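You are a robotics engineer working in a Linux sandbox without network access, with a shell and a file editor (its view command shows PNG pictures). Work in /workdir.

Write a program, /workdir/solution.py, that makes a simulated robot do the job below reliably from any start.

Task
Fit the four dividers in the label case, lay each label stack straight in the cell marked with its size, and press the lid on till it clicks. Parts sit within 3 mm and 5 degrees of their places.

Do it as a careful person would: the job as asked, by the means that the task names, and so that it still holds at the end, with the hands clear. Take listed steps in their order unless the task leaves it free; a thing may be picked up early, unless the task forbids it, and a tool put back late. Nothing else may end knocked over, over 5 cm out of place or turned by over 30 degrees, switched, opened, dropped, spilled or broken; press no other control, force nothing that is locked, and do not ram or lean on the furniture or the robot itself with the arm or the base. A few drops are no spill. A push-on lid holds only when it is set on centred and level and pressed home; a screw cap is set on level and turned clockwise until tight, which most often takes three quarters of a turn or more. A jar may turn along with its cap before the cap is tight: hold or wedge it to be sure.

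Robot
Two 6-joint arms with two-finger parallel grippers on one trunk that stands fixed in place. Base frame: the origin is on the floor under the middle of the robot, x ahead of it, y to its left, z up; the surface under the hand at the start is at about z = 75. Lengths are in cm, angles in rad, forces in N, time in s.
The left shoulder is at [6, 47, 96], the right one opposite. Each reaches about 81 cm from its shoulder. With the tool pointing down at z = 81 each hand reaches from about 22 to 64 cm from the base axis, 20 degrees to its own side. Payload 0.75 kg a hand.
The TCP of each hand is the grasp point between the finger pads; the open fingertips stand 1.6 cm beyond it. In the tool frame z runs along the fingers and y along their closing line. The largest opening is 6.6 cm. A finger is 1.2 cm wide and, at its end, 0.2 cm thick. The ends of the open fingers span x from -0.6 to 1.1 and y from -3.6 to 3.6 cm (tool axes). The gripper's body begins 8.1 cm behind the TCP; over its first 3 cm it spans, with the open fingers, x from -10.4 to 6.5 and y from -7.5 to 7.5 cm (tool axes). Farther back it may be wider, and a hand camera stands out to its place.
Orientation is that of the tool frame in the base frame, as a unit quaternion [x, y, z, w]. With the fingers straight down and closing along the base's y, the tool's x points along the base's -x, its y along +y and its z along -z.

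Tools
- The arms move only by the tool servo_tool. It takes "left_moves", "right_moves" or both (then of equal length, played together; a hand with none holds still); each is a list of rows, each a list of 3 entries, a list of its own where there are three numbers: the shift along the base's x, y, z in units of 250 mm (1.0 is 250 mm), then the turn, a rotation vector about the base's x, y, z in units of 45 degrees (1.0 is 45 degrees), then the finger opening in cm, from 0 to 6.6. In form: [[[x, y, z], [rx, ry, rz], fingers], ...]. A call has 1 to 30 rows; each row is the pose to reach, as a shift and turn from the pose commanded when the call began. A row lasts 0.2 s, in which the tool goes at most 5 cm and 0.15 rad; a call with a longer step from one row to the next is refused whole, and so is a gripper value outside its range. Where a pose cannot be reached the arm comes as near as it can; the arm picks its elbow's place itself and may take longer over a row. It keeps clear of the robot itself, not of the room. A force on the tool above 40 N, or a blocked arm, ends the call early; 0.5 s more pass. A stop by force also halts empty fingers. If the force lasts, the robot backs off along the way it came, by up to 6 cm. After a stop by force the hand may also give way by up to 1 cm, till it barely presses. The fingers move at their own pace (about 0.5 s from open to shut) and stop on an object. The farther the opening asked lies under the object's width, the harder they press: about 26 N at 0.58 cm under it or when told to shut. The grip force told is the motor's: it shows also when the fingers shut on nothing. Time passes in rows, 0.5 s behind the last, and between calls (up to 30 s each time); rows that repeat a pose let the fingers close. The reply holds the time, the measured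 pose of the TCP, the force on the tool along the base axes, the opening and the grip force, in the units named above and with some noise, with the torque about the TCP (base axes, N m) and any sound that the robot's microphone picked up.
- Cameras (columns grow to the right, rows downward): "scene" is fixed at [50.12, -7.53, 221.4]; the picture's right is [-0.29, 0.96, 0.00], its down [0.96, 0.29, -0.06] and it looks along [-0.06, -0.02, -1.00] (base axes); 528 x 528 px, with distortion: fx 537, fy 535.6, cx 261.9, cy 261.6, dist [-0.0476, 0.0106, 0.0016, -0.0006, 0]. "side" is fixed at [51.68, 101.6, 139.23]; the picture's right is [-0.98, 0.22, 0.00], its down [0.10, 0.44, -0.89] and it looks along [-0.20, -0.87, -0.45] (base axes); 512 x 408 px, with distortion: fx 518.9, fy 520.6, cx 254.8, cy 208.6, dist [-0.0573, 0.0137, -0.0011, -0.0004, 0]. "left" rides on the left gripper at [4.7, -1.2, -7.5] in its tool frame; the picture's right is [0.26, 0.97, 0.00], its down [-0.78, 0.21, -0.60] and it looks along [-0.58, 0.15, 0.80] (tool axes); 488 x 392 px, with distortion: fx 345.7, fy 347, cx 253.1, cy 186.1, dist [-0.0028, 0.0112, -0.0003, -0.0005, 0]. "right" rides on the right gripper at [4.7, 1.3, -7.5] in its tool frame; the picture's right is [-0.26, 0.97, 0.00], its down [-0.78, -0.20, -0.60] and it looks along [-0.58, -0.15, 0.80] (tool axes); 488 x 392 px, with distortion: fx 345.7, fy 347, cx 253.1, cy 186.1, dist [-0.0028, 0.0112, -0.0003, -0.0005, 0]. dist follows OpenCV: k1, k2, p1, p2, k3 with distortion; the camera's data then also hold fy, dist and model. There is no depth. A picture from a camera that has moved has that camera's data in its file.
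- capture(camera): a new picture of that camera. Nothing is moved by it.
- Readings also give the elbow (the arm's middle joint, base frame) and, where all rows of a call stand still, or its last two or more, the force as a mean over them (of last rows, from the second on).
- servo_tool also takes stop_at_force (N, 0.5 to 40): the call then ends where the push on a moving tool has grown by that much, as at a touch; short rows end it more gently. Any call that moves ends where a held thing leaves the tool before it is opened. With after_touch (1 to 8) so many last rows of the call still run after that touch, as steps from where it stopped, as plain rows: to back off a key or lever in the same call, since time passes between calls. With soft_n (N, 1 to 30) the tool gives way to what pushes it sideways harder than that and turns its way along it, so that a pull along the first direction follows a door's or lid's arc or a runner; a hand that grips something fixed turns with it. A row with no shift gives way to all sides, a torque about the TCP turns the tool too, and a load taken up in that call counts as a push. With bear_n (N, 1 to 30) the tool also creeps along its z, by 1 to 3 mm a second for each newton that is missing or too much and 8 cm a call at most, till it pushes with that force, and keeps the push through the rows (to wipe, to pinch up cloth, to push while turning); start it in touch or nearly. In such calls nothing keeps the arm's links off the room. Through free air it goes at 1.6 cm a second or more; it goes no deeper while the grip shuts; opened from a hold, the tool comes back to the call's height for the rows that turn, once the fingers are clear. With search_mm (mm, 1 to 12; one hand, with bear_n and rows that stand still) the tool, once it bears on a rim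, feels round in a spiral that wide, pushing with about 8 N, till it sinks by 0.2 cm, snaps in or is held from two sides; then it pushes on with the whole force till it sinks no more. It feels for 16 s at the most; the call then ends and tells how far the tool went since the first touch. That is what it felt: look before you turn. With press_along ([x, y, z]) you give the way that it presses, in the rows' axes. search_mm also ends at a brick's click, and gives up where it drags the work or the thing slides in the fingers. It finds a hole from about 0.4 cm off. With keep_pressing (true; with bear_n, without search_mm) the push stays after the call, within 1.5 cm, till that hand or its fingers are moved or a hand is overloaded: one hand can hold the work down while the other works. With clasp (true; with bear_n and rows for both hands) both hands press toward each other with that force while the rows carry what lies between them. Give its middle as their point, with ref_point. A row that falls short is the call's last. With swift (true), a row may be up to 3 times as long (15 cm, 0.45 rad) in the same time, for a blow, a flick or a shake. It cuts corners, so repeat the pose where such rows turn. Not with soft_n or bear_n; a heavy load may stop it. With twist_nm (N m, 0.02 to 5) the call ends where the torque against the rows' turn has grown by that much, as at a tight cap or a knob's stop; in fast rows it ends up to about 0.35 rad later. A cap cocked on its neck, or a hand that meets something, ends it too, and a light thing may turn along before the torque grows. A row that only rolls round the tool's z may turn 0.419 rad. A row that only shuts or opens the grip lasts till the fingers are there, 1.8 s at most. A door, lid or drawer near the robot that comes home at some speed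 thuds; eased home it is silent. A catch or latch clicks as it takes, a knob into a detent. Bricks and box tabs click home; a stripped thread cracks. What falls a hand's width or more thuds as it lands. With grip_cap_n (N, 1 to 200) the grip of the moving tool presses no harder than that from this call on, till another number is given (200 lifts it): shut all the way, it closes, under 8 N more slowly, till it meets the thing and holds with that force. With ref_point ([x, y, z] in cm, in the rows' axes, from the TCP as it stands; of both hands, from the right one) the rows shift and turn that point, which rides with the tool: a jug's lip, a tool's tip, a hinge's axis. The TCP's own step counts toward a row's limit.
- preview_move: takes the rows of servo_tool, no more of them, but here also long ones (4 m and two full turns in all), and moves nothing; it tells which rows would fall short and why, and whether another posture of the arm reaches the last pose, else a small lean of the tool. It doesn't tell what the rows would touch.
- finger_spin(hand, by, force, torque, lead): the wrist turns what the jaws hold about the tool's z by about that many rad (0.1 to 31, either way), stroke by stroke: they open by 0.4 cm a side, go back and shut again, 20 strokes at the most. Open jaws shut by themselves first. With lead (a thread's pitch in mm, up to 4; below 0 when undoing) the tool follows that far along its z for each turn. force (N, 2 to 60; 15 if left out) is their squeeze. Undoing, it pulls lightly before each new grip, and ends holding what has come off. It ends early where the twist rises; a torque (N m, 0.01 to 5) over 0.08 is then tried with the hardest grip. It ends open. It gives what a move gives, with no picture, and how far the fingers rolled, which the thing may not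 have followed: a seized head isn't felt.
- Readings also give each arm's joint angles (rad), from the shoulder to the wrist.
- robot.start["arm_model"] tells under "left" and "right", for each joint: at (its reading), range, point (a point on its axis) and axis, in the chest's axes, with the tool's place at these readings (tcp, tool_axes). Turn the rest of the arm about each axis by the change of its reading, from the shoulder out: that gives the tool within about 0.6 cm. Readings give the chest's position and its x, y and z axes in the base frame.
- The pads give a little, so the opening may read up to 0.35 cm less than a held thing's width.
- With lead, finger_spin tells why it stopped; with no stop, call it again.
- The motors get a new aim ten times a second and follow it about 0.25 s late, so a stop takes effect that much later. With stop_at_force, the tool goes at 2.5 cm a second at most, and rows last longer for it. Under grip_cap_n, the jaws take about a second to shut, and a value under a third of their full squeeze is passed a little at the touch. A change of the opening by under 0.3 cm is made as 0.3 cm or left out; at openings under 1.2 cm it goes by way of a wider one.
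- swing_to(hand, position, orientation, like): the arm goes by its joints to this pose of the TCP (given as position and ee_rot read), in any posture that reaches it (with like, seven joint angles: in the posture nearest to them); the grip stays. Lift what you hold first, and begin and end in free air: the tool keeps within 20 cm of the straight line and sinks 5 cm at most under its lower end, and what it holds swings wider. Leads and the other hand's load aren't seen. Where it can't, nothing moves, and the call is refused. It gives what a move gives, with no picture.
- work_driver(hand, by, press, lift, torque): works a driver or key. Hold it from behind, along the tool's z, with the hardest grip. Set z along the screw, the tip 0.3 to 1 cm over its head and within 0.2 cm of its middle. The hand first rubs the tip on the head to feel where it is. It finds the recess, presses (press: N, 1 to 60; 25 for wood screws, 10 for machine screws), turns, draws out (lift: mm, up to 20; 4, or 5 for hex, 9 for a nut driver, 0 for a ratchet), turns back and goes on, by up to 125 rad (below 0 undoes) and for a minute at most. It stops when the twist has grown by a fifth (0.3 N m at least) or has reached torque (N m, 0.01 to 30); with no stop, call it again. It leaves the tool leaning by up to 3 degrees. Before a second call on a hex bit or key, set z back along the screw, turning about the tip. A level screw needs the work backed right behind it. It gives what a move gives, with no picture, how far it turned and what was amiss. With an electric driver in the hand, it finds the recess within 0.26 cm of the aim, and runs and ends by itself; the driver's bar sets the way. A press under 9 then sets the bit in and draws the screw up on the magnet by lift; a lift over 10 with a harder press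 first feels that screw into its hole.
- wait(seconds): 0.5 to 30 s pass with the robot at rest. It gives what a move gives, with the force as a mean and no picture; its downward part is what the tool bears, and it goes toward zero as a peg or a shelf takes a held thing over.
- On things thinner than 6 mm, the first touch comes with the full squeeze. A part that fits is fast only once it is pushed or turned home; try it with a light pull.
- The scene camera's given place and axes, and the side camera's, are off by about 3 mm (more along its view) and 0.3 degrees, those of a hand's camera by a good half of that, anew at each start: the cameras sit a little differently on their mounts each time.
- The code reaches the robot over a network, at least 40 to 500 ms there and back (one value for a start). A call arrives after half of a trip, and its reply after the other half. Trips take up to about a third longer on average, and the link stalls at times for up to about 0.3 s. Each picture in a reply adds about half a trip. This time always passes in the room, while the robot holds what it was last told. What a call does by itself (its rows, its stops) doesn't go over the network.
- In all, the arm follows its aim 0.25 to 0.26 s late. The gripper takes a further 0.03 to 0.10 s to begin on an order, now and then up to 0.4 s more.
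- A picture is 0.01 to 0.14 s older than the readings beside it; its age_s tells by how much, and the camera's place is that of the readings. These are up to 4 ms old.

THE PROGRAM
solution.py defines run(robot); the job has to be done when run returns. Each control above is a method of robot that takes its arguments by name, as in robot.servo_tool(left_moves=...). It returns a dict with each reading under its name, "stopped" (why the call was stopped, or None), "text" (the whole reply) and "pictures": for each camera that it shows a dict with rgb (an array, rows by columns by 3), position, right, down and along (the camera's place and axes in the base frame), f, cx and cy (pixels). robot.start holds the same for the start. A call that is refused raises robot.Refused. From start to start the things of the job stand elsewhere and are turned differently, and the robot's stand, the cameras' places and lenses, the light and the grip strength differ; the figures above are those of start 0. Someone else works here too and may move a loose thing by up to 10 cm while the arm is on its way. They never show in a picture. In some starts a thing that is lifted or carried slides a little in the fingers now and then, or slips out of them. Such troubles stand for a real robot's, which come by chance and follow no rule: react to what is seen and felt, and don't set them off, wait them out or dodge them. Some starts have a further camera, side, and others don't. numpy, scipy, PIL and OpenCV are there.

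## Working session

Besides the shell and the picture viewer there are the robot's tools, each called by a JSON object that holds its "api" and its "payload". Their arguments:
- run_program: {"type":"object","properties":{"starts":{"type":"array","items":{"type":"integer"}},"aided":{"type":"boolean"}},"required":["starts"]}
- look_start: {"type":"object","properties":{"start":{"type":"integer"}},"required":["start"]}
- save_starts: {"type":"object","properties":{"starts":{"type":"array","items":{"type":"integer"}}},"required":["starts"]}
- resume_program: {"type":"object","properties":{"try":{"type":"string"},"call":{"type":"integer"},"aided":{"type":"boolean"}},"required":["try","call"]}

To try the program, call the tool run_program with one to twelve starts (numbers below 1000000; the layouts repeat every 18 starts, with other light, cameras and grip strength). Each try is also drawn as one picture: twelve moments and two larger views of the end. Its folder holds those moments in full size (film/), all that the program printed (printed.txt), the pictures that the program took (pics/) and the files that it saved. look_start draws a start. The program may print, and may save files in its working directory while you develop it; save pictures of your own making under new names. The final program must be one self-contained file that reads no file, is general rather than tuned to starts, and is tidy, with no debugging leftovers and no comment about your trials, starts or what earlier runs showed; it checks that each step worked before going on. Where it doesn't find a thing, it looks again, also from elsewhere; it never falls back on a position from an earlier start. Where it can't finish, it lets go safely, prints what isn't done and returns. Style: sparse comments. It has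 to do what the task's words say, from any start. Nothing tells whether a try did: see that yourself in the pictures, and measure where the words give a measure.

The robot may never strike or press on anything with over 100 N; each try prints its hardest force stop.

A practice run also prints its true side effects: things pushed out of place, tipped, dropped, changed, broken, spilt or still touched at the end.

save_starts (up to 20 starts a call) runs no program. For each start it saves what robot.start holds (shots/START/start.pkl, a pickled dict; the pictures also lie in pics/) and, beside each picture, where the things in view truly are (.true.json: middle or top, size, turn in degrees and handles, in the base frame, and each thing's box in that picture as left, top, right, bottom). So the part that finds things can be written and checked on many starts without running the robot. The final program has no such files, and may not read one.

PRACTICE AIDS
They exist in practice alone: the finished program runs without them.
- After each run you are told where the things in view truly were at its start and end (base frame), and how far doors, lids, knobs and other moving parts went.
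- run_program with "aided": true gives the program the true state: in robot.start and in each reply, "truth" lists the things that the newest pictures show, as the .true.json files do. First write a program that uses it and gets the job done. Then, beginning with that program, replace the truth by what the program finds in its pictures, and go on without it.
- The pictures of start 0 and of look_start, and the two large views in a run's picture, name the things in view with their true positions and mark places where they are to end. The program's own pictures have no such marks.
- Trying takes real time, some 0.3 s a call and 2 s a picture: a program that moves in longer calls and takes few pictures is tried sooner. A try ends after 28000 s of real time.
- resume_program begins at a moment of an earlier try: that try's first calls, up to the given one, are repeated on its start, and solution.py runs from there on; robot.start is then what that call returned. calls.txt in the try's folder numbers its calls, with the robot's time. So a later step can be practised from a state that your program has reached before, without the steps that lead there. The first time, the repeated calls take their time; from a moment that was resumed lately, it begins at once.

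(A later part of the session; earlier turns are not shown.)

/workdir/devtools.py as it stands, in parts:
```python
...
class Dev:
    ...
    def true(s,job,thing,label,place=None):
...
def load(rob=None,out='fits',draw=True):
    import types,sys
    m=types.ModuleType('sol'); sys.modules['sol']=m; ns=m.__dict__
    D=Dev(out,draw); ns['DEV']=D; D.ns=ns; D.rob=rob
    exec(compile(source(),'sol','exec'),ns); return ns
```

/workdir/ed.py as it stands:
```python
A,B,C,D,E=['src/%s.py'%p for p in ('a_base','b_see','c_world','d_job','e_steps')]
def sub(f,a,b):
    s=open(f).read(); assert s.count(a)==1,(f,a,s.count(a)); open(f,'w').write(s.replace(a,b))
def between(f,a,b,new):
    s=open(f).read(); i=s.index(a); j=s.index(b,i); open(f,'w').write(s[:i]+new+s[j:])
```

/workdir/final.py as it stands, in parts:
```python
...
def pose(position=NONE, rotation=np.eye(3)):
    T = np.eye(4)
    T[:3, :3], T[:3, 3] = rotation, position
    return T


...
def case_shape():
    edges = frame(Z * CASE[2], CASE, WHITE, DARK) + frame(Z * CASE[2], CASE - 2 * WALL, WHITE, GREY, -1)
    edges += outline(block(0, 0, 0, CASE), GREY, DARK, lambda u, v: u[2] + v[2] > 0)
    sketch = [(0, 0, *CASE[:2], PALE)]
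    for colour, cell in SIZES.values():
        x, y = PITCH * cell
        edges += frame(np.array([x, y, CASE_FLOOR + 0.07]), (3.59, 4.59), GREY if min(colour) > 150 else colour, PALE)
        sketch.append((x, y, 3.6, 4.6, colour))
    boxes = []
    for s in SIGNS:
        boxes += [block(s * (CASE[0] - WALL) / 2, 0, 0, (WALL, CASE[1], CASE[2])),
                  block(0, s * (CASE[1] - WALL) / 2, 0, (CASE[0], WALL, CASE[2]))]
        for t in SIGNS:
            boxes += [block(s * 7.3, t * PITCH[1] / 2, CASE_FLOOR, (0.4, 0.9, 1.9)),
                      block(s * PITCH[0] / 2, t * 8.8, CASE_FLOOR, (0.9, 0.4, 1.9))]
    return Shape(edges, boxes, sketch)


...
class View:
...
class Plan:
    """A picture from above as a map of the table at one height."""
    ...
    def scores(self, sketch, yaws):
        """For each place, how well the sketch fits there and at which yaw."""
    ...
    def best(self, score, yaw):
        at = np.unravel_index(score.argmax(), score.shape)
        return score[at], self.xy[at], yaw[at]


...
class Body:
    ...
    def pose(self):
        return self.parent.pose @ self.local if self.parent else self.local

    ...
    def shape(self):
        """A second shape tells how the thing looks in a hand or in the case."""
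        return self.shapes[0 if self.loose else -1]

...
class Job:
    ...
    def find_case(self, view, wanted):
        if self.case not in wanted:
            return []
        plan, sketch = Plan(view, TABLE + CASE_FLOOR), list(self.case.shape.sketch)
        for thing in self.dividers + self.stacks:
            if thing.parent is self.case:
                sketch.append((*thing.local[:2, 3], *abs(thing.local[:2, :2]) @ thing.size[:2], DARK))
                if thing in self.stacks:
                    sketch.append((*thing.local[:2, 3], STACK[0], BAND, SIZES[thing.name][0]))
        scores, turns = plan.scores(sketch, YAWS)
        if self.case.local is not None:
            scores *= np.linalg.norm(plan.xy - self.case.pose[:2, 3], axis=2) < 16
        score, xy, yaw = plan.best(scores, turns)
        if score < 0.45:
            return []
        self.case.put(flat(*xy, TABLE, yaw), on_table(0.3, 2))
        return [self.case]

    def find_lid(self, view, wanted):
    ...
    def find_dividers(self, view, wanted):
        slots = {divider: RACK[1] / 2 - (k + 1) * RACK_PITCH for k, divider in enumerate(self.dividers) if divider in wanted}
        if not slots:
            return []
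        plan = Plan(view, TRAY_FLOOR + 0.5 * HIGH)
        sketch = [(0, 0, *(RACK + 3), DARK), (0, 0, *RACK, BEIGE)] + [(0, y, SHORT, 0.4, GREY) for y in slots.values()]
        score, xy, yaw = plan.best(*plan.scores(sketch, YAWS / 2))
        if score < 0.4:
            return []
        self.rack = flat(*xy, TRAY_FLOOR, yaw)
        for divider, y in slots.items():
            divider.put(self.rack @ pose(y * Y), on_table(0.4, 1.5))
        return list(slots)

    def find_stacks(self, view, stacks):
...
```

```bash
cd /workdir && export OMP_NUM_THREADS=1 && cat > t28.py <<'EOF'
import devtools,pickle,numpy as np,types,cv2,sys
ns=devtools.load(None,'/tmp/fits',draw=False); globals().update({k:v for k,v in ns.items() if not k.startswith('__')})
R=pickle.load(open('t27.pkl','rb'))
def view_of(r):
    v=View(list(r['pic'].values())[0],types.SimpleNamespace(pose=r['cam'])); v.mask=r['mask']; return v
def size_of(n): return STACK if n in SIZES else np.array([LONG if 'long' in n else SHORT,THICK])
def variant(r,kind):
    view=view_of(r); n=sum(a in SIZES for a,_ in r['inside'])
    base=list(case_shape().sketch); h=CASE_FLOOR
    if kind>=1: base=[(0,0,*(CASE[:2]+2),DARK),(0,0,*CASE[:2],PALE)]+base[1:]
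    if kind==2: h=CASE_FLOOR+(CASE[2]-CASE_FLOOR)*.8*min(1,len(r['inside'])/9)
    if kind==3: h=2.0
    if kind==4: h=2.4 if r['inside'] else CASE_FLOOR
    for name,L in r['inside']:
        base.append((*L[:2,3],*abs(L[:2,:2])@size_of(name)[:2],DARK))
        if name in SIZES: base.append((*L[:2,3],STACK[0],BAND,SIZES[name][0]))
    plan=Plan(view,TABLE+h); scores,turns=plan.scores(base,YAWS)
    k=[t for t in r['truth'] if t['name']=='label case'][0]; c=np.array(k['centre'][:2])
    d=np.linalg.norm(plan.xy-c,axis=2)
    s,xy,yaw=plan.best(scores*(d<2.5),turns); other=(scores*(d>=2.5)).max()
    ref=c if r['case'] is None or not r['scene'] else c
    return s,other,np.linalg.norm(xy-c),(np.degrees(yaw)-k['yaw']-90)
if __name__=='__main__':
  for i,r in enumerate(R):
    print(f"{i:2d} {r['run'][14:]:>5} {'S' if r['scene'] else 'h'} {len(r['inside']):2d}",' | '.join('%.2f %.2f %.1f %3.0f'%variant(r,k) for k in range(5)),flush=True)
EOF
time python t28.py
```

```text
 0   131 S  0 0.86 0.48 0.2   0 | 0.81 0.40 0.5   0 | 0.81 0.40 0.5   0 | 0.80 0.39 0.4   0 | 0.81 0.40 0.5   0
 1   131 S 10 0.78 0.51 1.4   1 | 0.71 0.54 1.4   1 | 0.73 0.48 1.3   1 | 0.73 0.49 1.4   1 | 0.73 0.48 1.3   1
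 2   196 S  0 0.87 0.37 0.3   1 | 0.83 0.43 0.3   1 | 0.83 0.43 0.3   1 | 0.82 0.44 0.4   1 | 0.83 0.43 0.3   1
 3   196 S  1 0.83 0.37 0.4   2 | 0.82 0.38 0.4   2 | 0.81 0.38 0.4   2 | 0.82 0.39 0.3  -1 | 0.81 0.39 0.3  -1
 4   196 S  3 0.82 0.39 0.2   0 | 0.80 0.35 0.3   0 | 0.80 0.33 0.2   0 | 0.79 0.34 0.2   0 | 0.79 0.35 0.2   0
 5   262 S  0 0.75 0.46 0.6  -1 | 0.72 0.42 0.6  -1 | 0.72 0.42 0.6  -1 | 0.72 0.40 0.4  -1 | 0.72 0.42 0.6  -1
 6   262 S  6 0.64 0.45 0.3  -1 | 0.65 0.36 0.3  -1 | 0.67 0.37 0.1   2 | 0.67 0.37 0.3  -1 | 0.67 0.37 0.3  -1
 7   262 S  8 0.56 0.46 0.1   2 | 0.59 0.37 0.1   2 | 0.61 0.37 0.1  -1 | 0.61 0.37 0.1   2 | 0.61 0.37 0.3   2
 8   282 S  0 0.79 0.43 0.2   1 | 0.76 0.36 0.2   1 | 0.76 0.36 0.2   1 | 0.76 0.36 0.2   1 | 0.76 0.36 0.2   1
 9   282 S 12 0.57 0.41 1.1   2 | 0.59 0.45 1.1   2 | 0.64 0.44 0.9  -1 | 0.63 0.44 0.9  -1 | 0.64 0.44 0.9  -1
10   301 S  0 0.71 0.35 0.7   0 | 0.77 0.44 0.7   0 | 0.77 0.44 0.7   0 | 0.76 0.44 0.7   0 | 0.77 0.44 0.7   0
11   301 S  6 0.60 0.36 0.3  -1 | 0.72 0.39 0.3  -1 | 0.73 0.39 0.3  -1 | 0.73 0.39 0.3  -1 | 0.73 0.39 0.3  -1
12   323 S  0 0.74 0.42 0.7   0 | 0.74 0.42 0.7   0 | 0.74 0.42 0.7   0 | 0.74 0.44 0.6   0 | 0.74 0.42 0.7   0
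13   323 S  5 0.65 0.43 0.9  -1 | 0.69 0.39 0.9  -1 | 0.69 0.37 0.6  -1 | 0.69 0.37 0.7  -1 | 0.70 0.37 0.5  -1
14  1008 S  0 0.81 0.37 0.1  -1 | 0.78 0.37 0.2  -1 | 0.78 0.37 0.2  -1 | 0.78 0.36 0.2  -1 | 0.78 0.37 0.2  -1
15  1027 S  0 0.79 0.45 0.8  -1 | 0.76 0.41 0.8  -1 | 0.76 0.41 0.8  -1 | 0.75 0.37 0.8  -1 | 0.76 0.41 0.8  -1
16  1046 S  0 0.84 0.45 0.6   1 | 0.79 0.37 0.6   1 | 0.79 0.37 0.6   1 | 0.77 0.50 1.3   1 | 0.79 0.37 0.6   1
17  1046 S  9 0.75 0.44 0.7   0 | 0.75 0.35 0.7   0 | 0.74 0.36 0.5   0 | 0.75 0.36 0.5   0 | 0.74 0.36 0.5   0
18  1046 S 11 0.76 0.43 0.8   0 | 0.75 0.35 0.8   0 | 0.75 0.34 0.6   0 | 0.75 0.34 0.5   0 | 0.74 0.34 0.6   0
19  1065 S  0 0.71 0.38 1.1   0 | 0.78 0.47 1.1   0 | 0.78 0.47 1.1   0 | 0.77 0.47 0.9   0 | 0.78 0.47 1.1   0
20  1084 S  0 0.83 0.47 0.4   1 | 0.80 0.40 0.4   1 | 0.80 0.40 0.4   1 | 0.79 0.39 0.4   1 | 0.80 0.40 0.4   1
21  1084 S 11 0.73 0.44 0.6   0 | 0.75 0.39 0.6   0 | 0.79 0.41 0.6   0 | 0.78 0.41 0.6   0 | 0.79 0.41 0.6   0
22  1104 S  0 0.76 0.47 0.6  -2 | 0.74 0.42 0.8  -2 | 0.74 0.42 0.8  -2 | 0.74 0.45 0.7  -2 | 0.74 0.42 0.8  -2
23  1104 S 11 0.56 0.43 0.1   1 | 0.59 0.35 0.1   1 | 0.62 0.36 0.6   1 | 0.61 0.36 0.5   1 | 0.62 0.36 0.6   1
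24  1123 S  0 0.77 0.43 0.3   2 | 0.79 0.41 0.3   2 | 0.79 0.41 0.3   2 | 0.78 0.36 0.1  -1 | 0.79 0.41 0.3   2
25  1123 S  6 0.75 0.44 0.5   0 | 0.75 0.34 0.2   0 | 0.77 0.38 0.5   0 | 0.77 0.39 0.5   0 | 0.77 0.41 0.5   0
26  1123 S  7 0.74 0.43 0.5   0 | 0.75 0.35 0.5   0 | 0.77 0.37 0.5   0 | 0.77 0.37 0.5   0 | 0.77 0.39 0.5   0
27  1142 S  0 0.78 0.39 0.5  -2 | 0.74 0.38 0.5  -2 | 0.74 0.38 0.5  -2 | 0.73 0.36 0.3  -2 | 0.74 0.38 0.5  -2
28  1142 S  8 0.59 0.37 0.3   1 | 0.60 0.35 0.3   1 | 0.64 0.34 0.3   1 | 0.64 0.34 0.3   1 | 0.64 0.34 0.3   1
29  1161 S  0 0.79 0.45 0.7  -2 | 0.74 0.35 0.5  -2 | 0.74 0.35 0.5  -2 | 0.73 0.40 0.6  -2 | 0.74 0.35 0.5  -2
30  1161 S  2 0.80 0.46 0.6  -1 | 0.75 0.42 0.6  -1 | 0.75 0.41 0.6  -1 | 0.74 0.37 0.3  -1 | 0.74 0.36 0.1  -1
31  1181 S  0 0.67 0.42 0.5   0 | 0.74 0.38 0.5   0 | 0.74 0.38 0.5   0 | 0.73 0.37 0.3   0 | 0.74 0.38 0.5   0
32  1181 h  0 0.44 0.28 0.6   3 | 0.51 0.33 0.3   3 | 0.51 0.33 0.3   3 | 0.46 0.41 1.6   6 | 0.51 0.33 0.3   3
33  1181 S 11 0.32 0.40 0.5   2 | 0.49 0.34 0.4  -1 | 0.50 0.34 0.6  -1 | 0.50 0.34 0.6  -1 | 0.50 0.34 0.6  -1
34  1181 h 11 0.00 0.33 80.9 -22 | 0.00 0.31 80.9 -22 | 0.00 0.30 80.9 -22 | 0.00 0.30 80.9 -22 | 0.00 0.30 80.9 -22
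35  1181 h 11 0.44 0.35 1.4  -1 | 0.44 0.32 1.4   2 | 0.42 0.32 0.5   2 | 0.43 0.32 0.4   2 | 0.42 0.32 0.5   2
36  1181 h 11 0.48 0.20 0.4  -1 | 0.48 0.26 0.4  -1 | 0.52 0.27 0.4  -1 | 0.51 0.26 0.4  -1 | 0.52 0.27 0.4  -1
37  1181 S 11 0.32 0.40 0.5   2 | 0.49 0.34 0.4  -1 | 0.50 0.34 0.6  -1 | 0.50 0.34 0.6  -1 | 0.50 0.34 0.6  -1
38  1181 h 11 0.00 0.34 80.9 -22 | 0.00 0.30 80.9 -22 | 0.00 0.29 80.9 -22 | 0.00 0.29 80.9 -22 | 0.00 0.29 80.9 -22
39  1181 h 11 0.44 0.34 1.5  -1 | 0.46 0.34 1.2   2 | 0.43 0.32 0.7  -1 | 0.44 0.32 0.7  -1 | 0.43 0.32 0.7  -1
40  1181 h 11 0.48 0.20 0.4  -1 | 0.48 0.26 0.4  -1 | 0.52 0.27 0.4  -1 | 0.51 0.26 0.4  -1 | 0.52 0.27 0.2  -1
41  1181 h 11 0.00 0.34 80.9 -22 | 0.00 0.30 80.9 -22 | 0.00 0.29 80.9  38 | 0.00 0.29 80.9   2 | 0.00 0.29 80.9  38
42  1181 h 11 0.44 0.33 1.5  -1 | 0.45 0.33 1.2  -1 | 0.42 0.32 0.7   2 | 0.43 0.32 0.7  -1 | 0.42 0.32 0.7  -1
43  1181 h 11 0.48 0.20 0.4  -1 | 0.48 0.26 0.4  -1 | 0.52 0.27 0.2  -1 | 0.50 0.26 0.4  -1 | 0.52 0.27 0.2  -1
44  1202 S  0 0.86 0.39 0.5   1 | 0.80 0.39 0.5   1 | 0.80 0.39 0.5   1 | 0.78 0.39 0.8   1 | 0.80 0.39 0.5   1
45  1202 S  6 0.81 0.40 0.9   1 | 0.79 0.50 0.9   1 | 0.80 0.49 0.6  -2 | 0.80 0.48 0.6  -2 | 0.80 0.48 0.6  -2
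46  1202 S  9 0.74 0.39 0.9   2 | 0.75 0.45 0.9   2 | 0.77 0.44 0.6  -1 | 0.76 0.44 0.6  -1 | 0.77 0.44 0.6  -1
47  1221 S  0 0.87 0.48 0.3   1 | 0.83 0.39 0.3   1 | 0.83 0.39 0.3   1 | 0.82 0.40 0.3   1 | 0.83 0.39 0.3   1
48  1221 S  3 0.85 0.49 0.4   1 | 0.83 0.39 0.4   1 | 0.82 0.39 0.6   1 | 0.82 0.43 0.6   1 | 0.83 0.45 0.9   1
49  1221 S  3 0.83 0.49 0.3  -1 | 0.83 0.39 0.3  -1 | 0.83 0.39 0.6  -1 | 0.83 0.42 0.6  -1 | 0.83 0.44 0.8  -1
50  1221 S 11 0.78 0.45 0.2   0 | 0.80 0.36 0.2   0 | 0.82 0.36 0.4   0 | 0.81 0.36 0.4   0 | 0.82 0.36 0.4   0
51  1221 S 11 0.78 0.45 0.2   0 | 0.80 0.36 0.2   0 | 0.82 0.36 0.4   0 | 0.81 0.36 0.4   0 | 0.82 0.36 0.4   0
real	2m20.638s
user	2m17.568s
sys	0m2.723s
```

```bash
cd /workdir && export OMP_NUM_THREADS=1 && python - <<'EOF'
from ed import *
sub(A,"    sketch = [(0, 0, *CASE[:2], PALE)]\n","    sketch = [(0, 0, *(CASE[:2] + 2), DARK), (0, 0, *CASE[:2], PALE)]\n")
between(D,"        plan, sketch = Plan(view, TABLE + CASE_FLOOR), list","        scores, turns = plan.scores(sketch, YAWS)\n        if self.case.local","""        sketch = list(self.case.shape.sketch)
        contents = [thing for thing in self.dividers + self.stacks if thing.parent is self.case]
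        for thing in contents:
            sketch.append((*thing.local[:2, 3], *abs(thing.local[:2, :2]) @ thing.size[:2], DARK))
            if thing in self.stacks:
                sketch.append((*thing.local[:2, 3], STACK[0], BAND, SIZES[thing.name][0]))
        plan = Plan(view, TABLE + CASE_FLOOR + HIGH * len(contents) / 13)
""")
sub(D,"        if score < 0.45:\n            return []\n        self.case.put","        if score < 0.4:\n            return []\n        self.case.put")
EOF
python - <<'EOF'
import pickle,cv2,numpy as np
R=pickle.load(open('/workdir/t27.pkl','rb'))
a=R[31]['pic']['scene']['rgb']; b=R[32]['pic']['left']['rgb']
a=cv2.resize(a[130:400,120:450],None,fx=3,fy=3,interpolation=cv2.INTER_CUBIC); b=cv2.resize(b,None,fx=2,fy=2,interpolation=cv2.INTER_CUBIC)
H=max(a.shape[0],b.shape[0]); o=np.zeros((H,a.shape[1]+b.shape[1],3),np.uint8); o[:a.shape[0],:a.shape[1]]=a; o[:b.shape[0],a.shape[1]:]=b
cv2.imwrite('/workdir/v_glare.png',o[:,:,::-1])
EOF
grep -n -m40 -E "^(case|lid|rack|S |M |L |X|[456]XL)" runs/020_start1181/log.txt; ls shots | wc -l; ls t*.py | tr '\n' ' '
```

```text
3:case 0.67 [ 49.5 -12. ] -6.0
4:lid 0.87 [ 50.   -51.75] 0.0
5:rack 0.81 [ 49.25 -43.75] 1.5
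6:XXL 0.78 [56.75 21.75] 6.0
7:6XL 0.74 [49.75 14.  ] -6.0
8:4XL 0.58 [50.25 22.  ] 6.0
9:L 0.52 [56.5  13.75] -6.0
10:M 0.3 [45.  22.5] -6.0
11:5XL 0.27 [44.5  14.25] 0.0
12:XXXL 0.23 [56.   5.5] -6.0
17:S 0.33 [55.5 22.5] 6.0
18:XL 0.16 [43.    7.25] -12.0
557:case 0.32 [ 49.25 -12.  ] -6.0
558:XXL 0.78 [57.5  21.75] 6.0
562:case 0.33 [61.25 -3.  ] -21.0
563:S 0.51 [57.   21.75] 0.0
567:case 0.44 [ 48.75 -13.  ] -9.0
571:case 0.48 [ 49.25 -11.75] -9.0
585:case 0.32 [ 49.25 -12.  ] -6.0
586:XXL 0.77 [57.5  21.75] 6.0
590:case 0.34 [61.   -3.75] -15.0
591:S 0.5 [57.   21.75] 0.0
595:case 0.44 [ 48.5 -13. ] -9.0
599:case 0.48 [ 49.25 -11.75] -9.0
610:case 0.34 [61.25 -3.  ] -18.0
611:XXL 0.75 [57.   21.75] 0.0
612:S 0.57 [49.5  5.5] -6.0
616:case 0.44 [ 48.5 -13. ] -9.0
620:case 0.48 [ 49.25 -11.75] -9.0
18
t1.py t10.py t11.py t12.py t13.py t14.py t15.py t16.py t17.py t18.py t19.py t2.py t20.py t21.py t22.py t23.py t24.py t25.py t26.py t27.py t28.py t3.py t4.py t5.py t6.py t7.py t8.py t9.py 
```

View /workdir/v_glare.png

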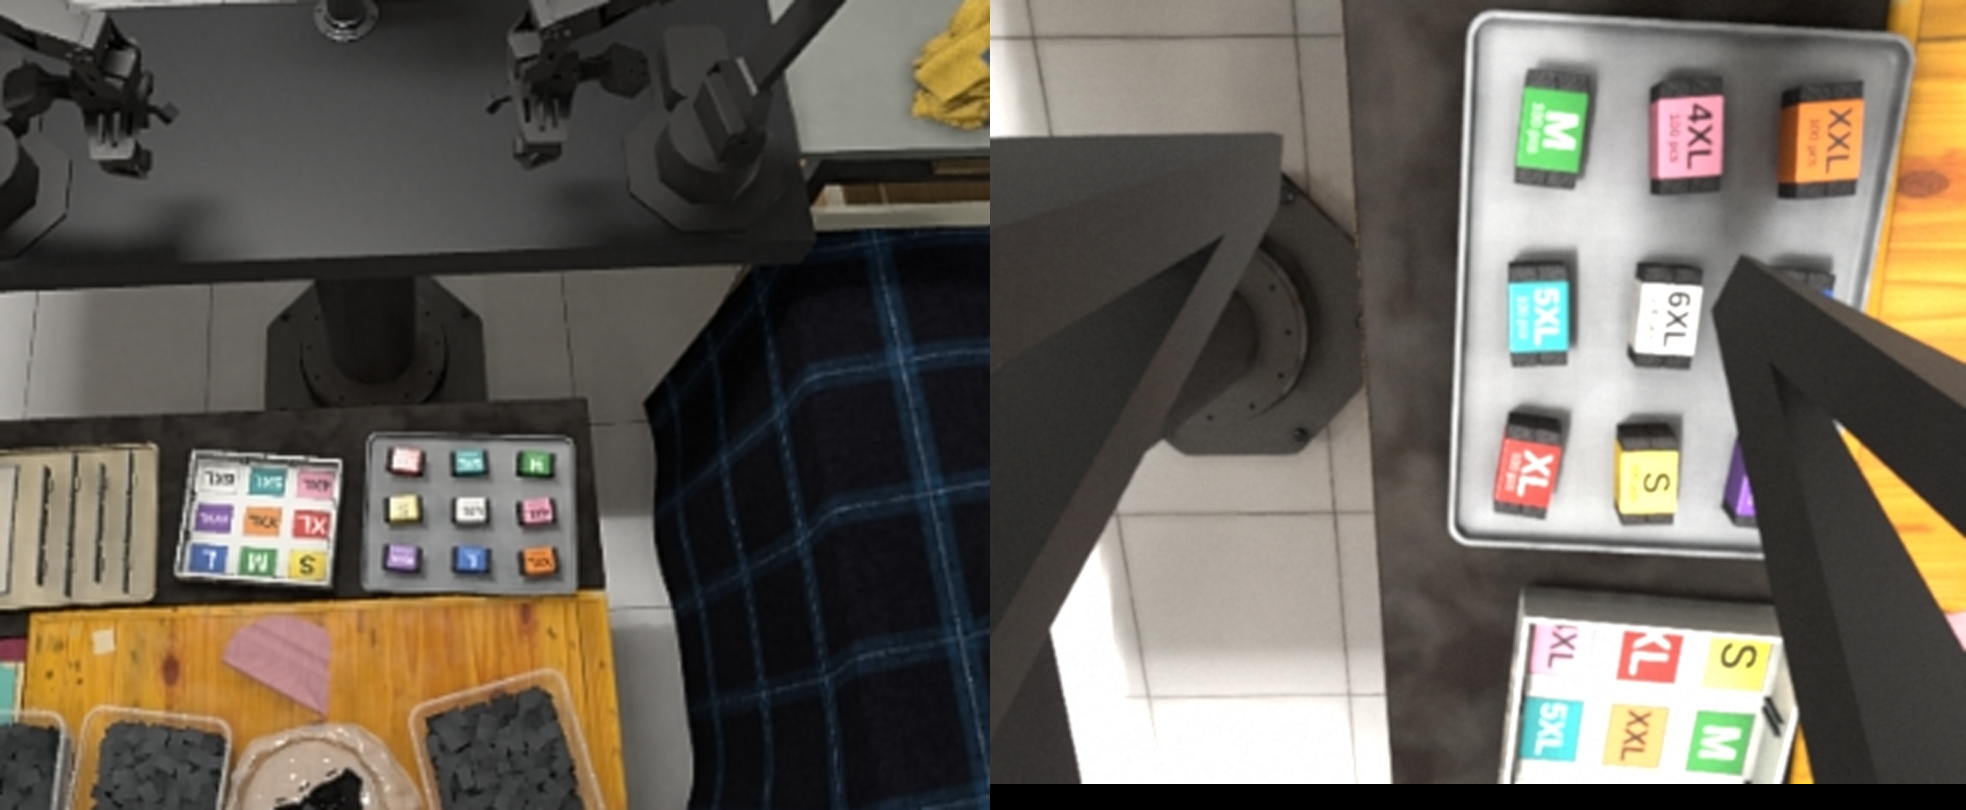

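{"api": "save_starts", "payload": {"starts": [2000,2001,2002,2003,2004,2005,2006,2007,2008,2009,2010,2011,2012,2013,2014,2015,2016,2017,2018,2019]}}

```text
shots/2000: start.pkl, pics/000_scene.true.json, pics/000_right.true.json, pics/000_left.true.json, pics/000_side.true.json
shots/2001: start.pkl, pics/000_scene.true.json, pics/000_right.true.json, pics/000_left.true.json, pics/000_side.true.json
shots/2002: start.pkl, pics/000_scene.true.json, pics/000_right.true.json, pics/000_left.true.json, pics/000_side.true.json
shots/2003: start.pkl, pics/000_scene.true.json, pics/000_right.true.json, pics/000_left.true.json, pics/000_side.true.json
shots/2004: start.pkl, pics/000_scene.true.json, pics/000_right.true.json, pics/000_left.true.json, pics/000_side.true.json
shots/2005: start.pkl, pics/000_scene.true.json, pics/000_right.true.json, pics/000_left.true.json, pics/000_side.true.json
shots/2006: start.pkl, pics/000_scene.true.json, pics/000_right.true.json, pics/000_left.true.json, pics/000_side.true.json
shots/2007: start.pkl, pics/000_scene.true.json, pics/000_right.true.json, pics/000_left.true.json, pics/000_side.true.json
shots/2008: start.pkl, pics/000_scene.true.json, pics/000_right.true.json, pics/000_left.true.json, pics/000_side.true.json
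shots/2009: start.pkl, pics/000_scene.true.json, pics/000_right.true.json, pics/000_left.true.json, pics/000_side.true.json
shots/2010: start.pkl, pics/000_scene.true.json, pics/000_right.true.json, pics/000_left.true.json, pics/000_side.true.json
shots/2011: start.pkl, pics/000_scene.true.json, pics/000_right.true.json, pics/000_left.true.json, pics/000_side.true.json
shots/2012: start.pkl, pics/000_scene.true.json, pics/000_right.true.json, pics/000_left.true.json, pics/000_side.true.json
shots/2013: start.pkl, pics/000_scene.true.json, pics/000_right.true.json, pics/000_left.true.json, pics/000_side.true.json
shots/2014: start.pkl, pics/000_scene.true.json, pics/000_right.true.json, pics/000_left.true.json, pics/000_side.true.json
shots/2015: start.pkl, pics/000_scene.true.json, pics/000_right.true.json, pics/000_left.true.json, pics/000_side.true.json
shots/2016: start.pkl, pics/000_scene.true.json, pics/000_right.true.json, pics/000_left.true.json, pics/000_side.true.json
shots/2017: start.pkl, pics/000_scene.true.json, pics/000_right.true.json, pics/000_left.true.json, pics/000_side.true.json
shots/2018: start.pkl, pics/000_scene.true.json, pics/000_right.true.json, pics/000_left.true.json, pics/000_side.true.json
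shots/2019: start.pkl, pics/000_scene.true.json, pics/000_right.true.json, pics/000_left.true.json, pics/000_side.true.json
```

{"api": "save_starts", "payload": {"starts": [2020,2021,2022,2023,2024,2025,2026,2027,2028,2029,2030,2031,2032,2033,2034,2035,2036,2037,2038,2039]}}

```text
shots/2020: start.pkl, pics/000_scene.true.json, pics/000_right.true.json, pics/000_left.true.json, pics/000_side.true.json
shots/2021: start.pkl, pics/000_scene.true.json, pics/000_right.true.json, pics/000_left.true.json, pics/000_side.true.json
shots/2022: start.pkl, pics/000_scene.true.json, pics/000_right.true.json, pics/000_left.true.json, pics/000_side.true.json
shots/2023: start.pkl, pics/000_scene.true.json, pics/000_right.true.json, pics/000_left.true.json, pics/000_side.true.json
shots/2024: start.pkl, pics/000_scene.true.json, pics/000_right.true.json, pics/000_left.true.json, pics/000_side.true.json
shots/2025: start.pkl, pics/000_scene.true.json, pics/000_right.true.json, pics/000_left.true.json, pics/000_side.true.json
shots/2026: start.pkl, pics/000_scene.true.json, pics/000_right.true.json, pics/000_left.true.json, pics/000_side.true.json
shots/2027: start.pkl, pics/000_scene.true.json, pics/000_right.true.json, pics/000_left.true.json, pics/000_side.true.json
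shots/2028: start.pkl, pics/000_scene.true.json, pics/000_right.true.json, pics/000_left.true.json, pics/000_side.true.json
shots/2029: start.pkl, pics/000_scene.true.json, pics/000_right.true.json, pics/000_left.true.json, pics/000_side.true.json
shots/2030: start.pkl, pics/000_scene.true.json, pics/000_right.true.json, pics/000_left.true.json, pics/000_side.true.json
shots/2031: start.pkl, pics/000_scene.true.json, pics/000_right.true.json, pics/000_left.true.json, pics/000_side.true.json
shots/2032: start.pkl, pics/000_scene.true.json, pics/000_right.true.json, pics/000_left.true.json, pics/000_side.true.json
shots/2033: start.pkl, pics/000_scene.true.json, pics/000_right.true.json, pics/000_left.true.json, pics/000_side.true.json
shots/2034: start.pkl, pics/000_scene.true.json, pics/000_right.true.json, pics/000_left.true.json, pics/000_side.true.json
shots/2035: start.pkl, pics/000_scene.true.json, pics/000_right.true.json, pics/000_left.true.json, pics/000_side.true.json
shots/2036: start.pkl, pics/000_scene.true.json, pics/000_right.true.json, pics/000_left.true.json, pics/000_side.true.json
shots/2037: start.pkl, pics/000_scene.true.json, pics/000_right.true.json, pics/000_left.true.json, pics/000_side.true.json
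shots/2038: start.pkl, pics/000_scene.true.json, pics/000_right.true.json, pics/000_left.true.json, pics/000_side.true.json
shots/2039: start.pkl, pics/000_scene.true.json, pics/000_right.true.json, pics/000_left.true.json, pics/000_side.true.json
```

```bash
cd /workdir && export OMP_NUM_THREADS=1 && head -c 1200 shots/2000/pics/000_scene.true.json; echo; grep -l "true.json" t*.py; cat > t29.py <<'EOF'
# first survey on saved starts and first overviews of runs
import devtools,pickle,numpy as np,types,cv2,sys,glob,json,io,contextlib
ns=devtools.load(None,'/tmp/fits',draw=False); globals().update({k:v for k,v in ns.items() if not k.startswith('__')})
ORDER='S M L XL XXL XXXL 4XL 5XL 6XL'.split()
def cases():
    for d in sorted(glob.glob('shots/*'),key=lambda d:int(d.split('/')[1])):
        st=pickle.load(open(d+'/start.pkl','rb')); tr=json.load(open(d+'/pics/000_scene.true.json'))
        yield d,st,st['pictures']['scene'],tr['things'] if isinstance(tr,dict) else tr
    st0=st
    for r in pickle.load(open('t27.pkl','rb')):
        if r['scene'] and r['case'] is None: yield r['run'][5:],dict(st0,pictures=r['pic']),r['pic']['scene'],r['truth']
sel=sys.argv[1:]
for d,st,pic,tr in cases():
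    if sel and not any(d.endswith(s) for s in sel): continue
    job=Job(types.SimpleNamespace(start=st)); said=[]; DEV.say=lambda *a:said.append(a)
    view=View(pic,job.scene); B=[job.case]+job.todo
    f=job.find_case(view,B)+job.find_lid(view,B)+job.find_dividers(view,B)+job.find_stacks(view,job.stacks)
    sc={a[0]:a[1] for a in said}
    T=[t for t in tr if t['name']=='label stack']; out=[]
    def err(b,name):
        c=[t for t in tr if t['name']==name]
        return min([np.linalg.norm(np.array(t['centre'][:2])-b.pose[:2,3]) for t in c]) if c and b.local is not None else -1
    for s in sorted(job.stacks,key=lambda s:ORDER.index(s.name)):
        if s not in f: out.append(s.name+':----'); continue
        e=np.linalg.norm(np.array(T[ORDER.index(s.name)]['centre'][:2])-s.pose[:2,3]) if len(T)==9 else -err(s,'label stack')
        out.append(f"{s.name}:{sc[s.name]:.2f}"+(f"!{e:.1f}" if abs(e)>1.6 else ''))
    print(d[-12:],len(T),'case %.2f/%.1f lid %.2f/%.1f rack %.2f/%.1f'%(sc['case'],err(job.case,'label case'),sc['lid'],err(job.lid,'case lid'),sc['rack'],err(job.dividers[0],'long divider')),' '.join(out),flush=True)
EOF
time python t29.py > t29_a.txt; cat t29_a.txt
```

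```text
{"time_s": 0.0, "things": [{"name": "label case", "centre": [36.3, -11.4, 76.5], "size": [18.6, 15.6, 3.0], "yaw": -91.0, "tilt": 0, "foot_top_z": [75.0, 78.0], "box": [216, 180, 300, 252]}, {"name": "long divider", "centre": [33.3, -27.2, 76.4], "size": [17.9, 0.3, 2.0], "yaw": 4.0, "tilt": 0, "foot_top_z": [75.4, 77.4], "box": [315, 184, 335, 255]}, {"name": "short divider", "centre": [33.6, -30.7, 76.4], "size": [14.9, 0.3, 2.0], "yaw": 4.0, "tilt": 0, "foot_top_z": [75.4, 77.4], "box": [330, 187, 347, 247]}, {"name": "long divider", "centre": [33.9, -34.2, 76.4], "size": [17.9, 0.3, 2.0], "yaw": 4.0, "tilt": 0, "foot_top_z": [75.4, 77.4], "box": [341, 180, 363, 249]}, {"name": "short divider", "centre": [34.1, -37.7, 76.4], "size": [14.9, 0.3, 2.0], "yaw": 4.0, "tilt": 0, "foot_top_z": [75.4, 77.4], "box": [357, 187, 376, 241]}, {"name": "label stack", "centre": [34.9, 5.5, 76.5], "size": [4.8, 2.7, 2.3], "yaw": -88.0, "tilt": 0, "foot_top_z": [75.4, 77.7], "box": [177, 222, 200, 238]}, {"name": "label stack", "centre": [29.5, 22.0, 76.5], "size": [4.8, 2.7, 2.3], "yaw": -95.0, "tilt": 0, "foot_top_z": [75.4, 77.7], "box": [109, 253, 132, 268]}, {"name": "label stack", "centre"
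t12.py
t14.py
t16.py
t8.py
t9.py
shots/0 9 case 0.65/0.3 lid 0.87/1.1 rack 0.86/0.5 S:0.83 M:0.21 L:0.79 XL:0.50 XXL:0.62 XXXL:0.65 4XL:0.43 5XL:0.57 6XL:0.77
shots/1 9 case 0.69/0.7 lid 0.84/0.6 rack 0.76/1.1 S:0.73 M:0.39 L:0.58 XL:0.59 XXL:0.64 XXXL:0.49 4XL:0.44 5XL:0.55 6XL:0.54!23.3
shots/2 9 case 0.71/0.7 lid 0.83/0.8 rack 0.75/0.5 S:0.54 M:0.38 L:0.63 XL:0.39 XXL:0.75 XXXL:0.58 4XL:0.51 5XL:0.65 6XL:0.48
shots/3 9 case 0.45/0.4 lid 0.89/0.7 rack 0.86/1.1 S:0.76 M:0.31 L:0.66 XL:0.61 XXL:0.55!1.7 XXXL:0.58 4XL:0.43!1.8 5XL:0.66 6XL:0.70
shots/4 9 case 0.74/0.5 lid 0.88/0.4 rack 0.82/0.5 S:0.60 M:0.18 L:0.75 XL:0.48 XXL:0.56 XXXL:0.73 4XL:0.59 5XL:0.63 6XL:0.76
shots/5 9 case 0.81/0.4 lid 0.87/0.2 rack 0.81/0.7 S:0.77 M:0.40 L:0.80 XL:0.53 XXL:0.73 XXXL:0.69 4XL:0.57 5XL:0.71 6XL:0.77
shots/6 9 case 0.78/0.3 lid 0.87/0.3 rack 0.86/0.6 S:0.70 M:0.40 L:0.70 XL:0.50 XXL:0.65 XXXL:0.64 4XL:0.57 5XL:0.71 6XL:0.69
shots/7 9 case 0.76/0.3 lid 0.86/0.8 rack 0.81/0.2 S:0.78 M:0.48 L:0.83 XL:0.42 XXL:0.77 XXXL:0.69 4XL:0.53 5XL:0.74 6XL:0.79
shots/8 9 case 0.76/0.3 lid 0.84/0.6 rack 0.82/0.7 S:0.78 M:0.41 L:0.67 XL:0.48 XXL:0.56!1.6 XXXL:0.57 4XL:0.52 5XL:0.62 6XL:0.60
shots/9 9 case 0.76/0.8 lid 0.87/0.4 rack 0.85/1.0 S:0.57 M:0.36 L:0.77 XL:0.48 XXL:0.64 XXXL:0.67 4XL:0.45!1.8 5XL:0.72 6XL:0.73
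shots/10 9 case 0.51/0.9 lid 0.89/0.5 rack 0.82/0.4 S:0.81 M:0.42 L:0.65 XL:0.68 XXL:0.54 XXXL:0.65 4XL:0.47 5XL:0.68 6XL:0.72
shots/11 9 case 0.74/0.5 lid 0.85/0.4 rack 0.83/0.6 S:0.55 M:0.17 L:0.60 XL:0.55 XXL:0.59 XXXL:0.49 4XL:0.45!1.7 5XL:0.51 6XL:0.66
shots/12 9 case 0.69/1.3 lid 0.85/0.8 rack 0.78/0.5 S:0.41 M:0.39 L:0.65 XL:0.54 XXL:0.59 XXXL:0.55 4XL:0.51 5XL:0.60 6XL:0.48
shots/13 9 case 0.75/0.6 lid 0.45/-1.0 rack 0.69/0.4 S:0.76 M:0.48 L:0.66 XL:0.76 XXL:0.56 XXXL:0.62 4XL:0.53 5XL:0.66 6XL:0.53
shots/14 9 case 0.75/0.3 lid 0.87/0.8 rack 0.90/0.5 S:0.59 M:0.37 L:0.58 XL:0.64 XXL:0.56 XXXL:0.51 4XL:0.44 5XL:0.56 6XL:0.60
shots/15 9 case 0.79/1.0 lid 0.31/-1.0 rack 0.53/60.9 S:0.71 M:0.59 L:0.78 XL:0.62 XXL:0.71 XXXL:0.74 4XL:0.77 5XL:0.80 6XL:0.81
shots/16 9 case 0.79/0.5 lid 0.88/0.3 rack 0.89/0.6 S:0.79 M:0.50 L:0.77 XL:0.74 XXL:0.65 XXXL:0.73 4XL:0.69 5XL:0.81 6XL:0.83
shots/17 9 case 0.50/1.2 lid 0.86/1.3 rack 0.88/0.6 S:0.69 M:0.30 L:0.61 XL:0.57 XXL:0.57 XXXL:0.50 4XL:0.42 5XL:0.58 6XL:0.68
shots/2000 9 case 0.83/0.4 lid 0.30/-1.0 rack 0.54/96.0 S:0.82 M:0.54 L:0.72 XL:0.77 XXL:0.71 XXXL:0.61 4XL:0.57 5XL:0.73 6XL:0.66
shots/2001 9 case 0.73/0.2 lid 0.86/1.0 rack 0.90/0.5 S:0.56 M:0.33 L:0.54 XL:0.63 XXL:0.57 XXXL:0.48 4XL:0.42 5XL:0.52 6XL:0.58
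shots/2002 9 case 0.71/0.1 lid 0.86/1.2 rack 0.74/0.2 S:---- M:---- L:0.33 XL:---- XXL:0.53 XXXL:0.28 4XL:0.67 5XL:---- 6XL:0.81!10.1
shots/2003 9 case 0.72/0.6 lid 0.90/0.4 rack 0.82/0.5 S:0.69 M:0.35 L:0.69 XL:0.56 XXL:0.63 XXXL:0.68 4XL:0.44 5XL:0.66 6XL:0.64
shots/2004 9 case 0.73/1.3 lid 0.85/0.6 rack 0.84/0.9 S:0.69 M:0.42 L:0.64 XL:0.69 XXL:0.60 XXXL:0.58 4XL:0.57 5XL:0.64 6XL:0.62
shots/2005 9 case 0.81/0.3 lid 0.88/0.7 rack 0.79/0.3 S:0.72 M:0.23 L:0.81 XL:0.44 XXL:0.56 XXXL:0.66 4XL:0.50 5XL:0.55 6XL:0.77
shots/2006 9 case 0.73/0.8 lid 0.84/0.3 rack 0.83/0.7 S:0.74 M:0.35 L:0.57 XL:0.48 XXL:0.67 XXXL:0.53 4XL:0.52 5XL:0.63 6XL:0.52
shots/2007 9 case 0.76/1.1 lid 0.87/0.3 rack 0.85/1.1 S:0.55 M:0.39 L:0.55 XL:0.57 XXL:0.64 XXXL:0.50 4XL:0.43!1.9 5XL:0.52 6XL:0.51
shots/2008 9 case 0.73/0.9 lid 0.86/0.2 rack 0.81/1.1 S:0.32 M:0.39 L:0.70 XL:0.35 XXL:0.61 XXXL:0.46 4XL:0.46 5XL:0.62 6XL:0.73
shots/2009 9 case 0.76/1.2 lid 0.87/0.2 rack 0.80/1.1 S:0.47 M:0.48 L:0.80 XL:0.29 XXL:0.70 XXXL:0.64 4XL:0.49!1.8 5XL:0.67 6XL:0.76
shots/2010 9 case 0.71/0.9 lid 0.83/0.1 rack 0.64/1.2 S:0.53 M:0.38 L:0.72 XL:0.26 XXL:0.57 XXXL:0.55 4XL:0.49 5XL:0.58 6XL:0.62
shots/2011 9 case 0.61/0.6 lid 0.84/0.4 rack 0.85/0.5 S:0.49 M:0.44 L:0.67 XL:0.41 XXL:0.71 XXXL:0.54 4XL:0.55 5XL:0.59 6XL:0.62
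shots/2012 9 case 0.71/0.7 lid 0.86/0.8 rack 0.89/0.8 S:0.53 M:0.31 L:0.68 XL:0.50 XXL:0.59 XXXL:0.58 4XL:0.42 5XL:0.65 6XL:0.73
shots/2013 9 case 0.83/0.8 lid 0.26/-1.0 rack 0.62/0.7 S:0.86 M:0.55 L:0.80 XL:0.67 XXL:0.69 XXXL:0.70 4XL:0.66 5XL:0.81 6XL:0.84
shots/2014 9 case 0.79/0.6 lid 0.87/0.8 rack 0.92/0.3 S:0.68 M:0.34 L:0.73 XL:0.56 XXL:0.60 XXXL:0.70 4XL:0.55 5XL:0.77 6XL:0.62!22.5
shots/2015 9 case 0.75/0.3 lid 0.85/1.0 rack 0.91/0.6 S:0.72 M:0.45 L:0.60 XL:0.67 XXL:0.51!1.7 XXXL:0.57 4XL:0.40!1.9 5XL:0.60 6XL:0.65
shots/2016 9 case 0.76/0.2 lid 0.87/0.9 rack 0.91/0.5 S:0.74 M:0.38 L:0.61 XL:0.66 XXL:0.56 XXXL:0.52 4XL:0.41!1.9 5XL:0.60 6XL:0.56
shots/2017 9 case 0.43/0.8 lid 0.87/0.4 rack 0.75/0.9 S:0.83 M:0.40 L:0.73 XL:0.61 XXL:0.66 XXXL:0.65 4XL:0.62 5XL:0.75 6XL:0.74
shots/2018 9 case 0.82/0.2 lid 0.33/-1.0 rack 0.57/0.2 S:0.80 M:0.57 L:0.78 XL:0.75 XXL:0.61 XXXL:0.71 4XL:0.64 5XL:0.80 6XL:0.81
shots/2019 9 case 0.63/0.4 lid 0.85/1.0 rack 0.82/0.7 S:0.50 M:0.45 L:0.68 XL:0.41 XXL:0.61 XXXL:0.52 4XL:0.43 5XL:0.60 6XL:0.60
shots/2020 9 case 0.80/0.5 lid 0.89/0.6 rack 0.80/0.5 S:0.73 M:0.34 L:0.79 XL:0.58 XXL:0.51 XXXL:0.65 4XL:0.44 5XL:0.71 6XL:0.85
shots/2021 9 case 0.74/0.0 lid 0.86/0.4 rack 0.83/0.4 S:0.71 M:0.20 L:0.64 XL:0.53 XXL:0.53 XXXL:0.59 4XL:0.43 5XL:0.55 6XL:0.74
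shots/2022 9 case 0.71/0.1 lid 0.84/0.4 rack 0.83/0.5 S:0.74 M:0.44 L:0.63 XL:0.56 XXL:0.60 XXXL:0.59 4XL:0.52 5XL:0.63 6XL:0.60
shots/2023 9 case 0.75/0.7 lid 0.85/1.3 rack 0.83/1.3 S:0.75 M:0.24 L:0.64 XL:0.57 XXL:0.53 XXXL:0.55 4XL:0.47 5XL:0.60 6XL:0.67
shots/2024 9 case 0.74/0.3 lid 0.86/0.9 rack 0.84/0.4 S:0.74 M:0.42 L:0.60 XL:0.56 XXL:0.57 XXXL:0.54 4XL:0.50 5XL:0.57 6XL:0.53
shots/2025 9 case 0.78/0.9 lid 0.85/0.3 rack 0.87/0.5 S:0.73 M:0.36 L:0.59 XL:0.53 XXL:0.65 XXXL:0.50 4XL:0.40!1.7 5XL:0.57 6XL:0.59!25.4
shots/2026 9 case 0.76/0.2 lid 0.86/0.2 rack 0.83/0.3 S:0.74 M:0.30 L:0.67 XL:0.50 XXL:0.56 XXXL:0.61 4XL:0.62 5XL:0.70 6XL:0.68
shots/2027 9 case 0.80/0.9 lid 0.90/0.9 rack 0.81/0.5 S:0.76 M:0.26 L:0.71 XL:0.59 XXL:0.51 XXXL:0.59 4XL:0.51 5XL:0.68 6XL:0.65
shots/2028 9 case 0.77/0.9 lid 0.87/0.6 rack 0.78/0.6 S:0.75 M:0.44 L:0.65 XL:0.37 XXL:0.63 XXXL:0.51 4XL:0.47 5XL:0.60 6XL:0.61
shots/2029 9 case 0.74/0.3 lid 0.85/0.5 rack 0.85/0.4 S:0.74 M:0.29 L:0.69 XL:0.64 XXL:0.54 XXXL:0.58 4XL:0.58 5XL:0.66 6XL:0.62
shots/2030 9 case 0.71/0.3 lid 0.89/0.3 rack 0.87/0.3 S:0.66 M:0.23 L:0.69 XL:0.61 XXL:0.52 XXXL:0.65 4XL:0.46 5XL:0.61 6XL:0.63
shots/2031 9 case 0.81/1.1 lid 0.31/-1.0 rack 0.51/1.1 S:0.80 M:0.62 L:0.76 XL:0.70 XXL:0.75 XXXL:0.68 4XL:0.66 5XL:0.78 6XL:0.66
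shots/2032 9 case 0.78/0.7 lid 0.85/0.8 rack 0.93/1.1 S:0.72 M:0.24 L:0.71 XL:0.66 XXL:0.54 XXXL:0.62 4XL:0.49 5XL:0.67 6XL:0.72
shots/2033 9 case 0.49/0.8 lid 0.88/0.6 rack 0.91/0.5 S:0.82 M:0.32 L:0.68 XL:0.71 XXL:0.54 XXXL:0.64 4XL:0.45 5XL:0.74 6XL:0.78
shots/2034 9 case 0.73/1.0 lid 0.88/0.7 rack 0.90/1.3 S:0.51 M:0.36 L:0.71 XL:0.68 XXL:0.54!2.0 XXXL:0.67 4XL:0.37!2.2 5XL:0.70 6XL:0.72
shots/2035 9 case 0.80/0.9 lid 0.85/0.5 rack 0.77/0.9 S:0.74 M:0.38 L:0.66 XL:0.55 XXL:0.59 XXXL:0.58 4XL:0.54 5XL:0.65 6XL:0.51
shots/2036 9 case 0.66/0.5 lid 0.83/1.4 rack 0.75/0.5 S:0.62 M:0.41 L:0.62 XL:0.45 XXL:0.62 XXXL:0.53 4XL:0.46 5XL:0.59 6XL:0.48
shots/2037 9 case 0.73/1.3 lid 0.87/0.8 rack 0.88/1.5 S:0.43 M:0.39!1.8 L:0.64 XL:0.56 XXL:0.60 XXXL:0.58 4XL:0.39!2.4 5XL:0.61 6XL:0.65
shots/2038 9 case 0.68/0.7 lid 0.75/0.4 rack 0.78/0.4 S:0.34 M:0.19 L:0.54 XL:0.32 XXL:0.62 XXXL:0.44 4XL:0.37 5XL:0.40 6XL:0.47!14.7
shots/2039 9 case 0.77/0.2 lid 0.86/1.3 rack 0.75/0.1 S:0.59 M:0.27 L:0.80 XL:0.23 XXL:0.61 XXXL:0.62 4XL:0.51 5XL:0.47 6XL:0.76
019_start131 9 case 0.81/0.5 lid 0.90/0.5 rack 0.81/0.1 S:0.77 M:0.39 L:0.69 XL:0.61 XXL:0.70 XXXL:0.65 4XL:0.63 5XL:0.71 6XL:0.71
019_start196 9 case 0.83/0.3 lid 0.90/0.8 rack 0.92/0.3 S:0.79 M:0.45 L:0.79 XL:0.68 XXL:0.74 XXXL:0.78 4XL:0.74 5XL:0.79 6XL:0.84
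019_start262 9 case 0.72/0.6 lid 0.86/1.2 rack 0.85/0.4 S:0.68 M:0.36 L:0.62 XL:0.56 XXL:0.55 XXXL:0.55 4XL:0.47 5XL:0.60 6XL:0.51!14.5
019_start282 9 case 0.76/0.2 lid 0.85/1.0 rack 0.84/0.5 S:0.76 M:0.36 L:0.62 XL:0.58 XXL:0.69 XXXL:0.56 4XL:0.52 5XL:0.61 6XL:0.64
019_start301 9 case 0.77/0.7 lid 0.86/1.3 rack 0.91/0.6 S:0.46 M:0.40 L:0.75 XL:0.33 XXL:0.74 XXXL:0.64 4XL:0.62 5XL:0.67 6XL:0.62
019_start323 9 case 0.74/0.7 lid 0.85/0.8 rack 0.90/0.7 S:0.60 M:0.44 L:0.61 XL:0.57 XXL:0.67 XXXL:0.55 4XL:0.53 5XL:0.61 6XL:0.55
20_start1008 9 case 0.78/0.2 lid 0.86/0.4 rack 0.93/0.5 S:0.76 M:0.36 L:0.68 XL:0.55 XXL:0.60 XXXL:0.59 4XL:0.49 5XL:0.59 6XL:0.62
20_start1027 9 case 0.76/0.8 lid 0.86/1.0 rack 0.83/0.4 S:0.67 M:0.37 L:0.67 XL:0.42 XXL:0.68 XXXL:0.60 4XL:0.52 5XL:0.64 6XL:0.54
20_start1046 9 case 0.79/0.6 lid 0.87/1.8 rack 0.54/1.0 S:0.70 M:0.60 L:0.74 XL:0.75 XXL:0.81 XXXL:0.64 4XL:0.71 5XL:0.76 6XL:0.71
20_start1065 9 case 0.78/1.1 lid 0.86/0.4 rack 0.91/1.2 S:0.72 M:0.38 L:0.60 XL:0.64 XXL:0.62 XXXL:0.54 4XL:0.47 5XL:0.60 6XL:0.65
20_start1084 9 case 0.80/0.4 lid 0.88/0.7 rack 0.82/0.2 S:0.80 M:0.45 L:0.74 XL:0.61 XXL:0.59 XXXL:0.70 4XL:0.53 5XL:0.72 6XL:0.68
20_start1104 9 case 0.74/0.8 lid 0.85/0.3 rack 0.87/1.0 S:0.69 M:0.39 L:0.62 XL:0.58 XXL:0.68 XXXL:0.54 4XL:0.53 5XL:0.60 6XL:0.54
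20_start1123 9 case 0.79/0.3 lid 0.88/0.8 rack 0.83/0.0 S:0.50 M:0.34 L:0.65 XL:0.53 XXL:0.73 XXXL:0.59 4XL:0.58 5XL:0.60 6XL:0.55
20_start1142 9 case 0.74/0.5 lid 0.85/1.0 rack 0.90/0.4 S:0.66 M:0.38 L:0.66 XL:0.54 XXL:0.65 XXXL:0.60 4XL:0.52 5XL:0.62 6XL:0.54
20_start1161 9 case 0.74/0.5 lid 0.86/1.2 rack 0.87/0.9 S:0.43 M:0.36 L:0.65 XL:0.56 XXL:0.74 XXXL:0.59 4XL:0.58 5XL:0.64 6XL:0.57
20_start1181 9 case 0.74/0.5 lid 0.87/0.7 rack 0.81/0.6 S:---- M:0.30 L:0.52 XL:---- XXL:0.78 XXXL:0.23 4XL:0.58 5XL:0.27 6XL:0.74
20_start1202 9 case 0.80/0.5 lid 0.88/0.9 rack 0.86/0.6 S:0.73 M:0.48 L:0.83 XL:0.47 XXL:0.78 XXXL:0.77 4XL:0.76 5XL:0.77 6XL:0.79
20_start1221 9 case 0.83/0.3 lid 0.88/0.7 rack 0.72/0.4 S:0.82 M:0.23 L:0.75 XL:0.72 XXL:0.72 XXXL:0.71 4XL:0.70 5XL:0.77 6XL:0.77
real	4m54.783s
user	4m51.628s
sys	0m1.696s
```

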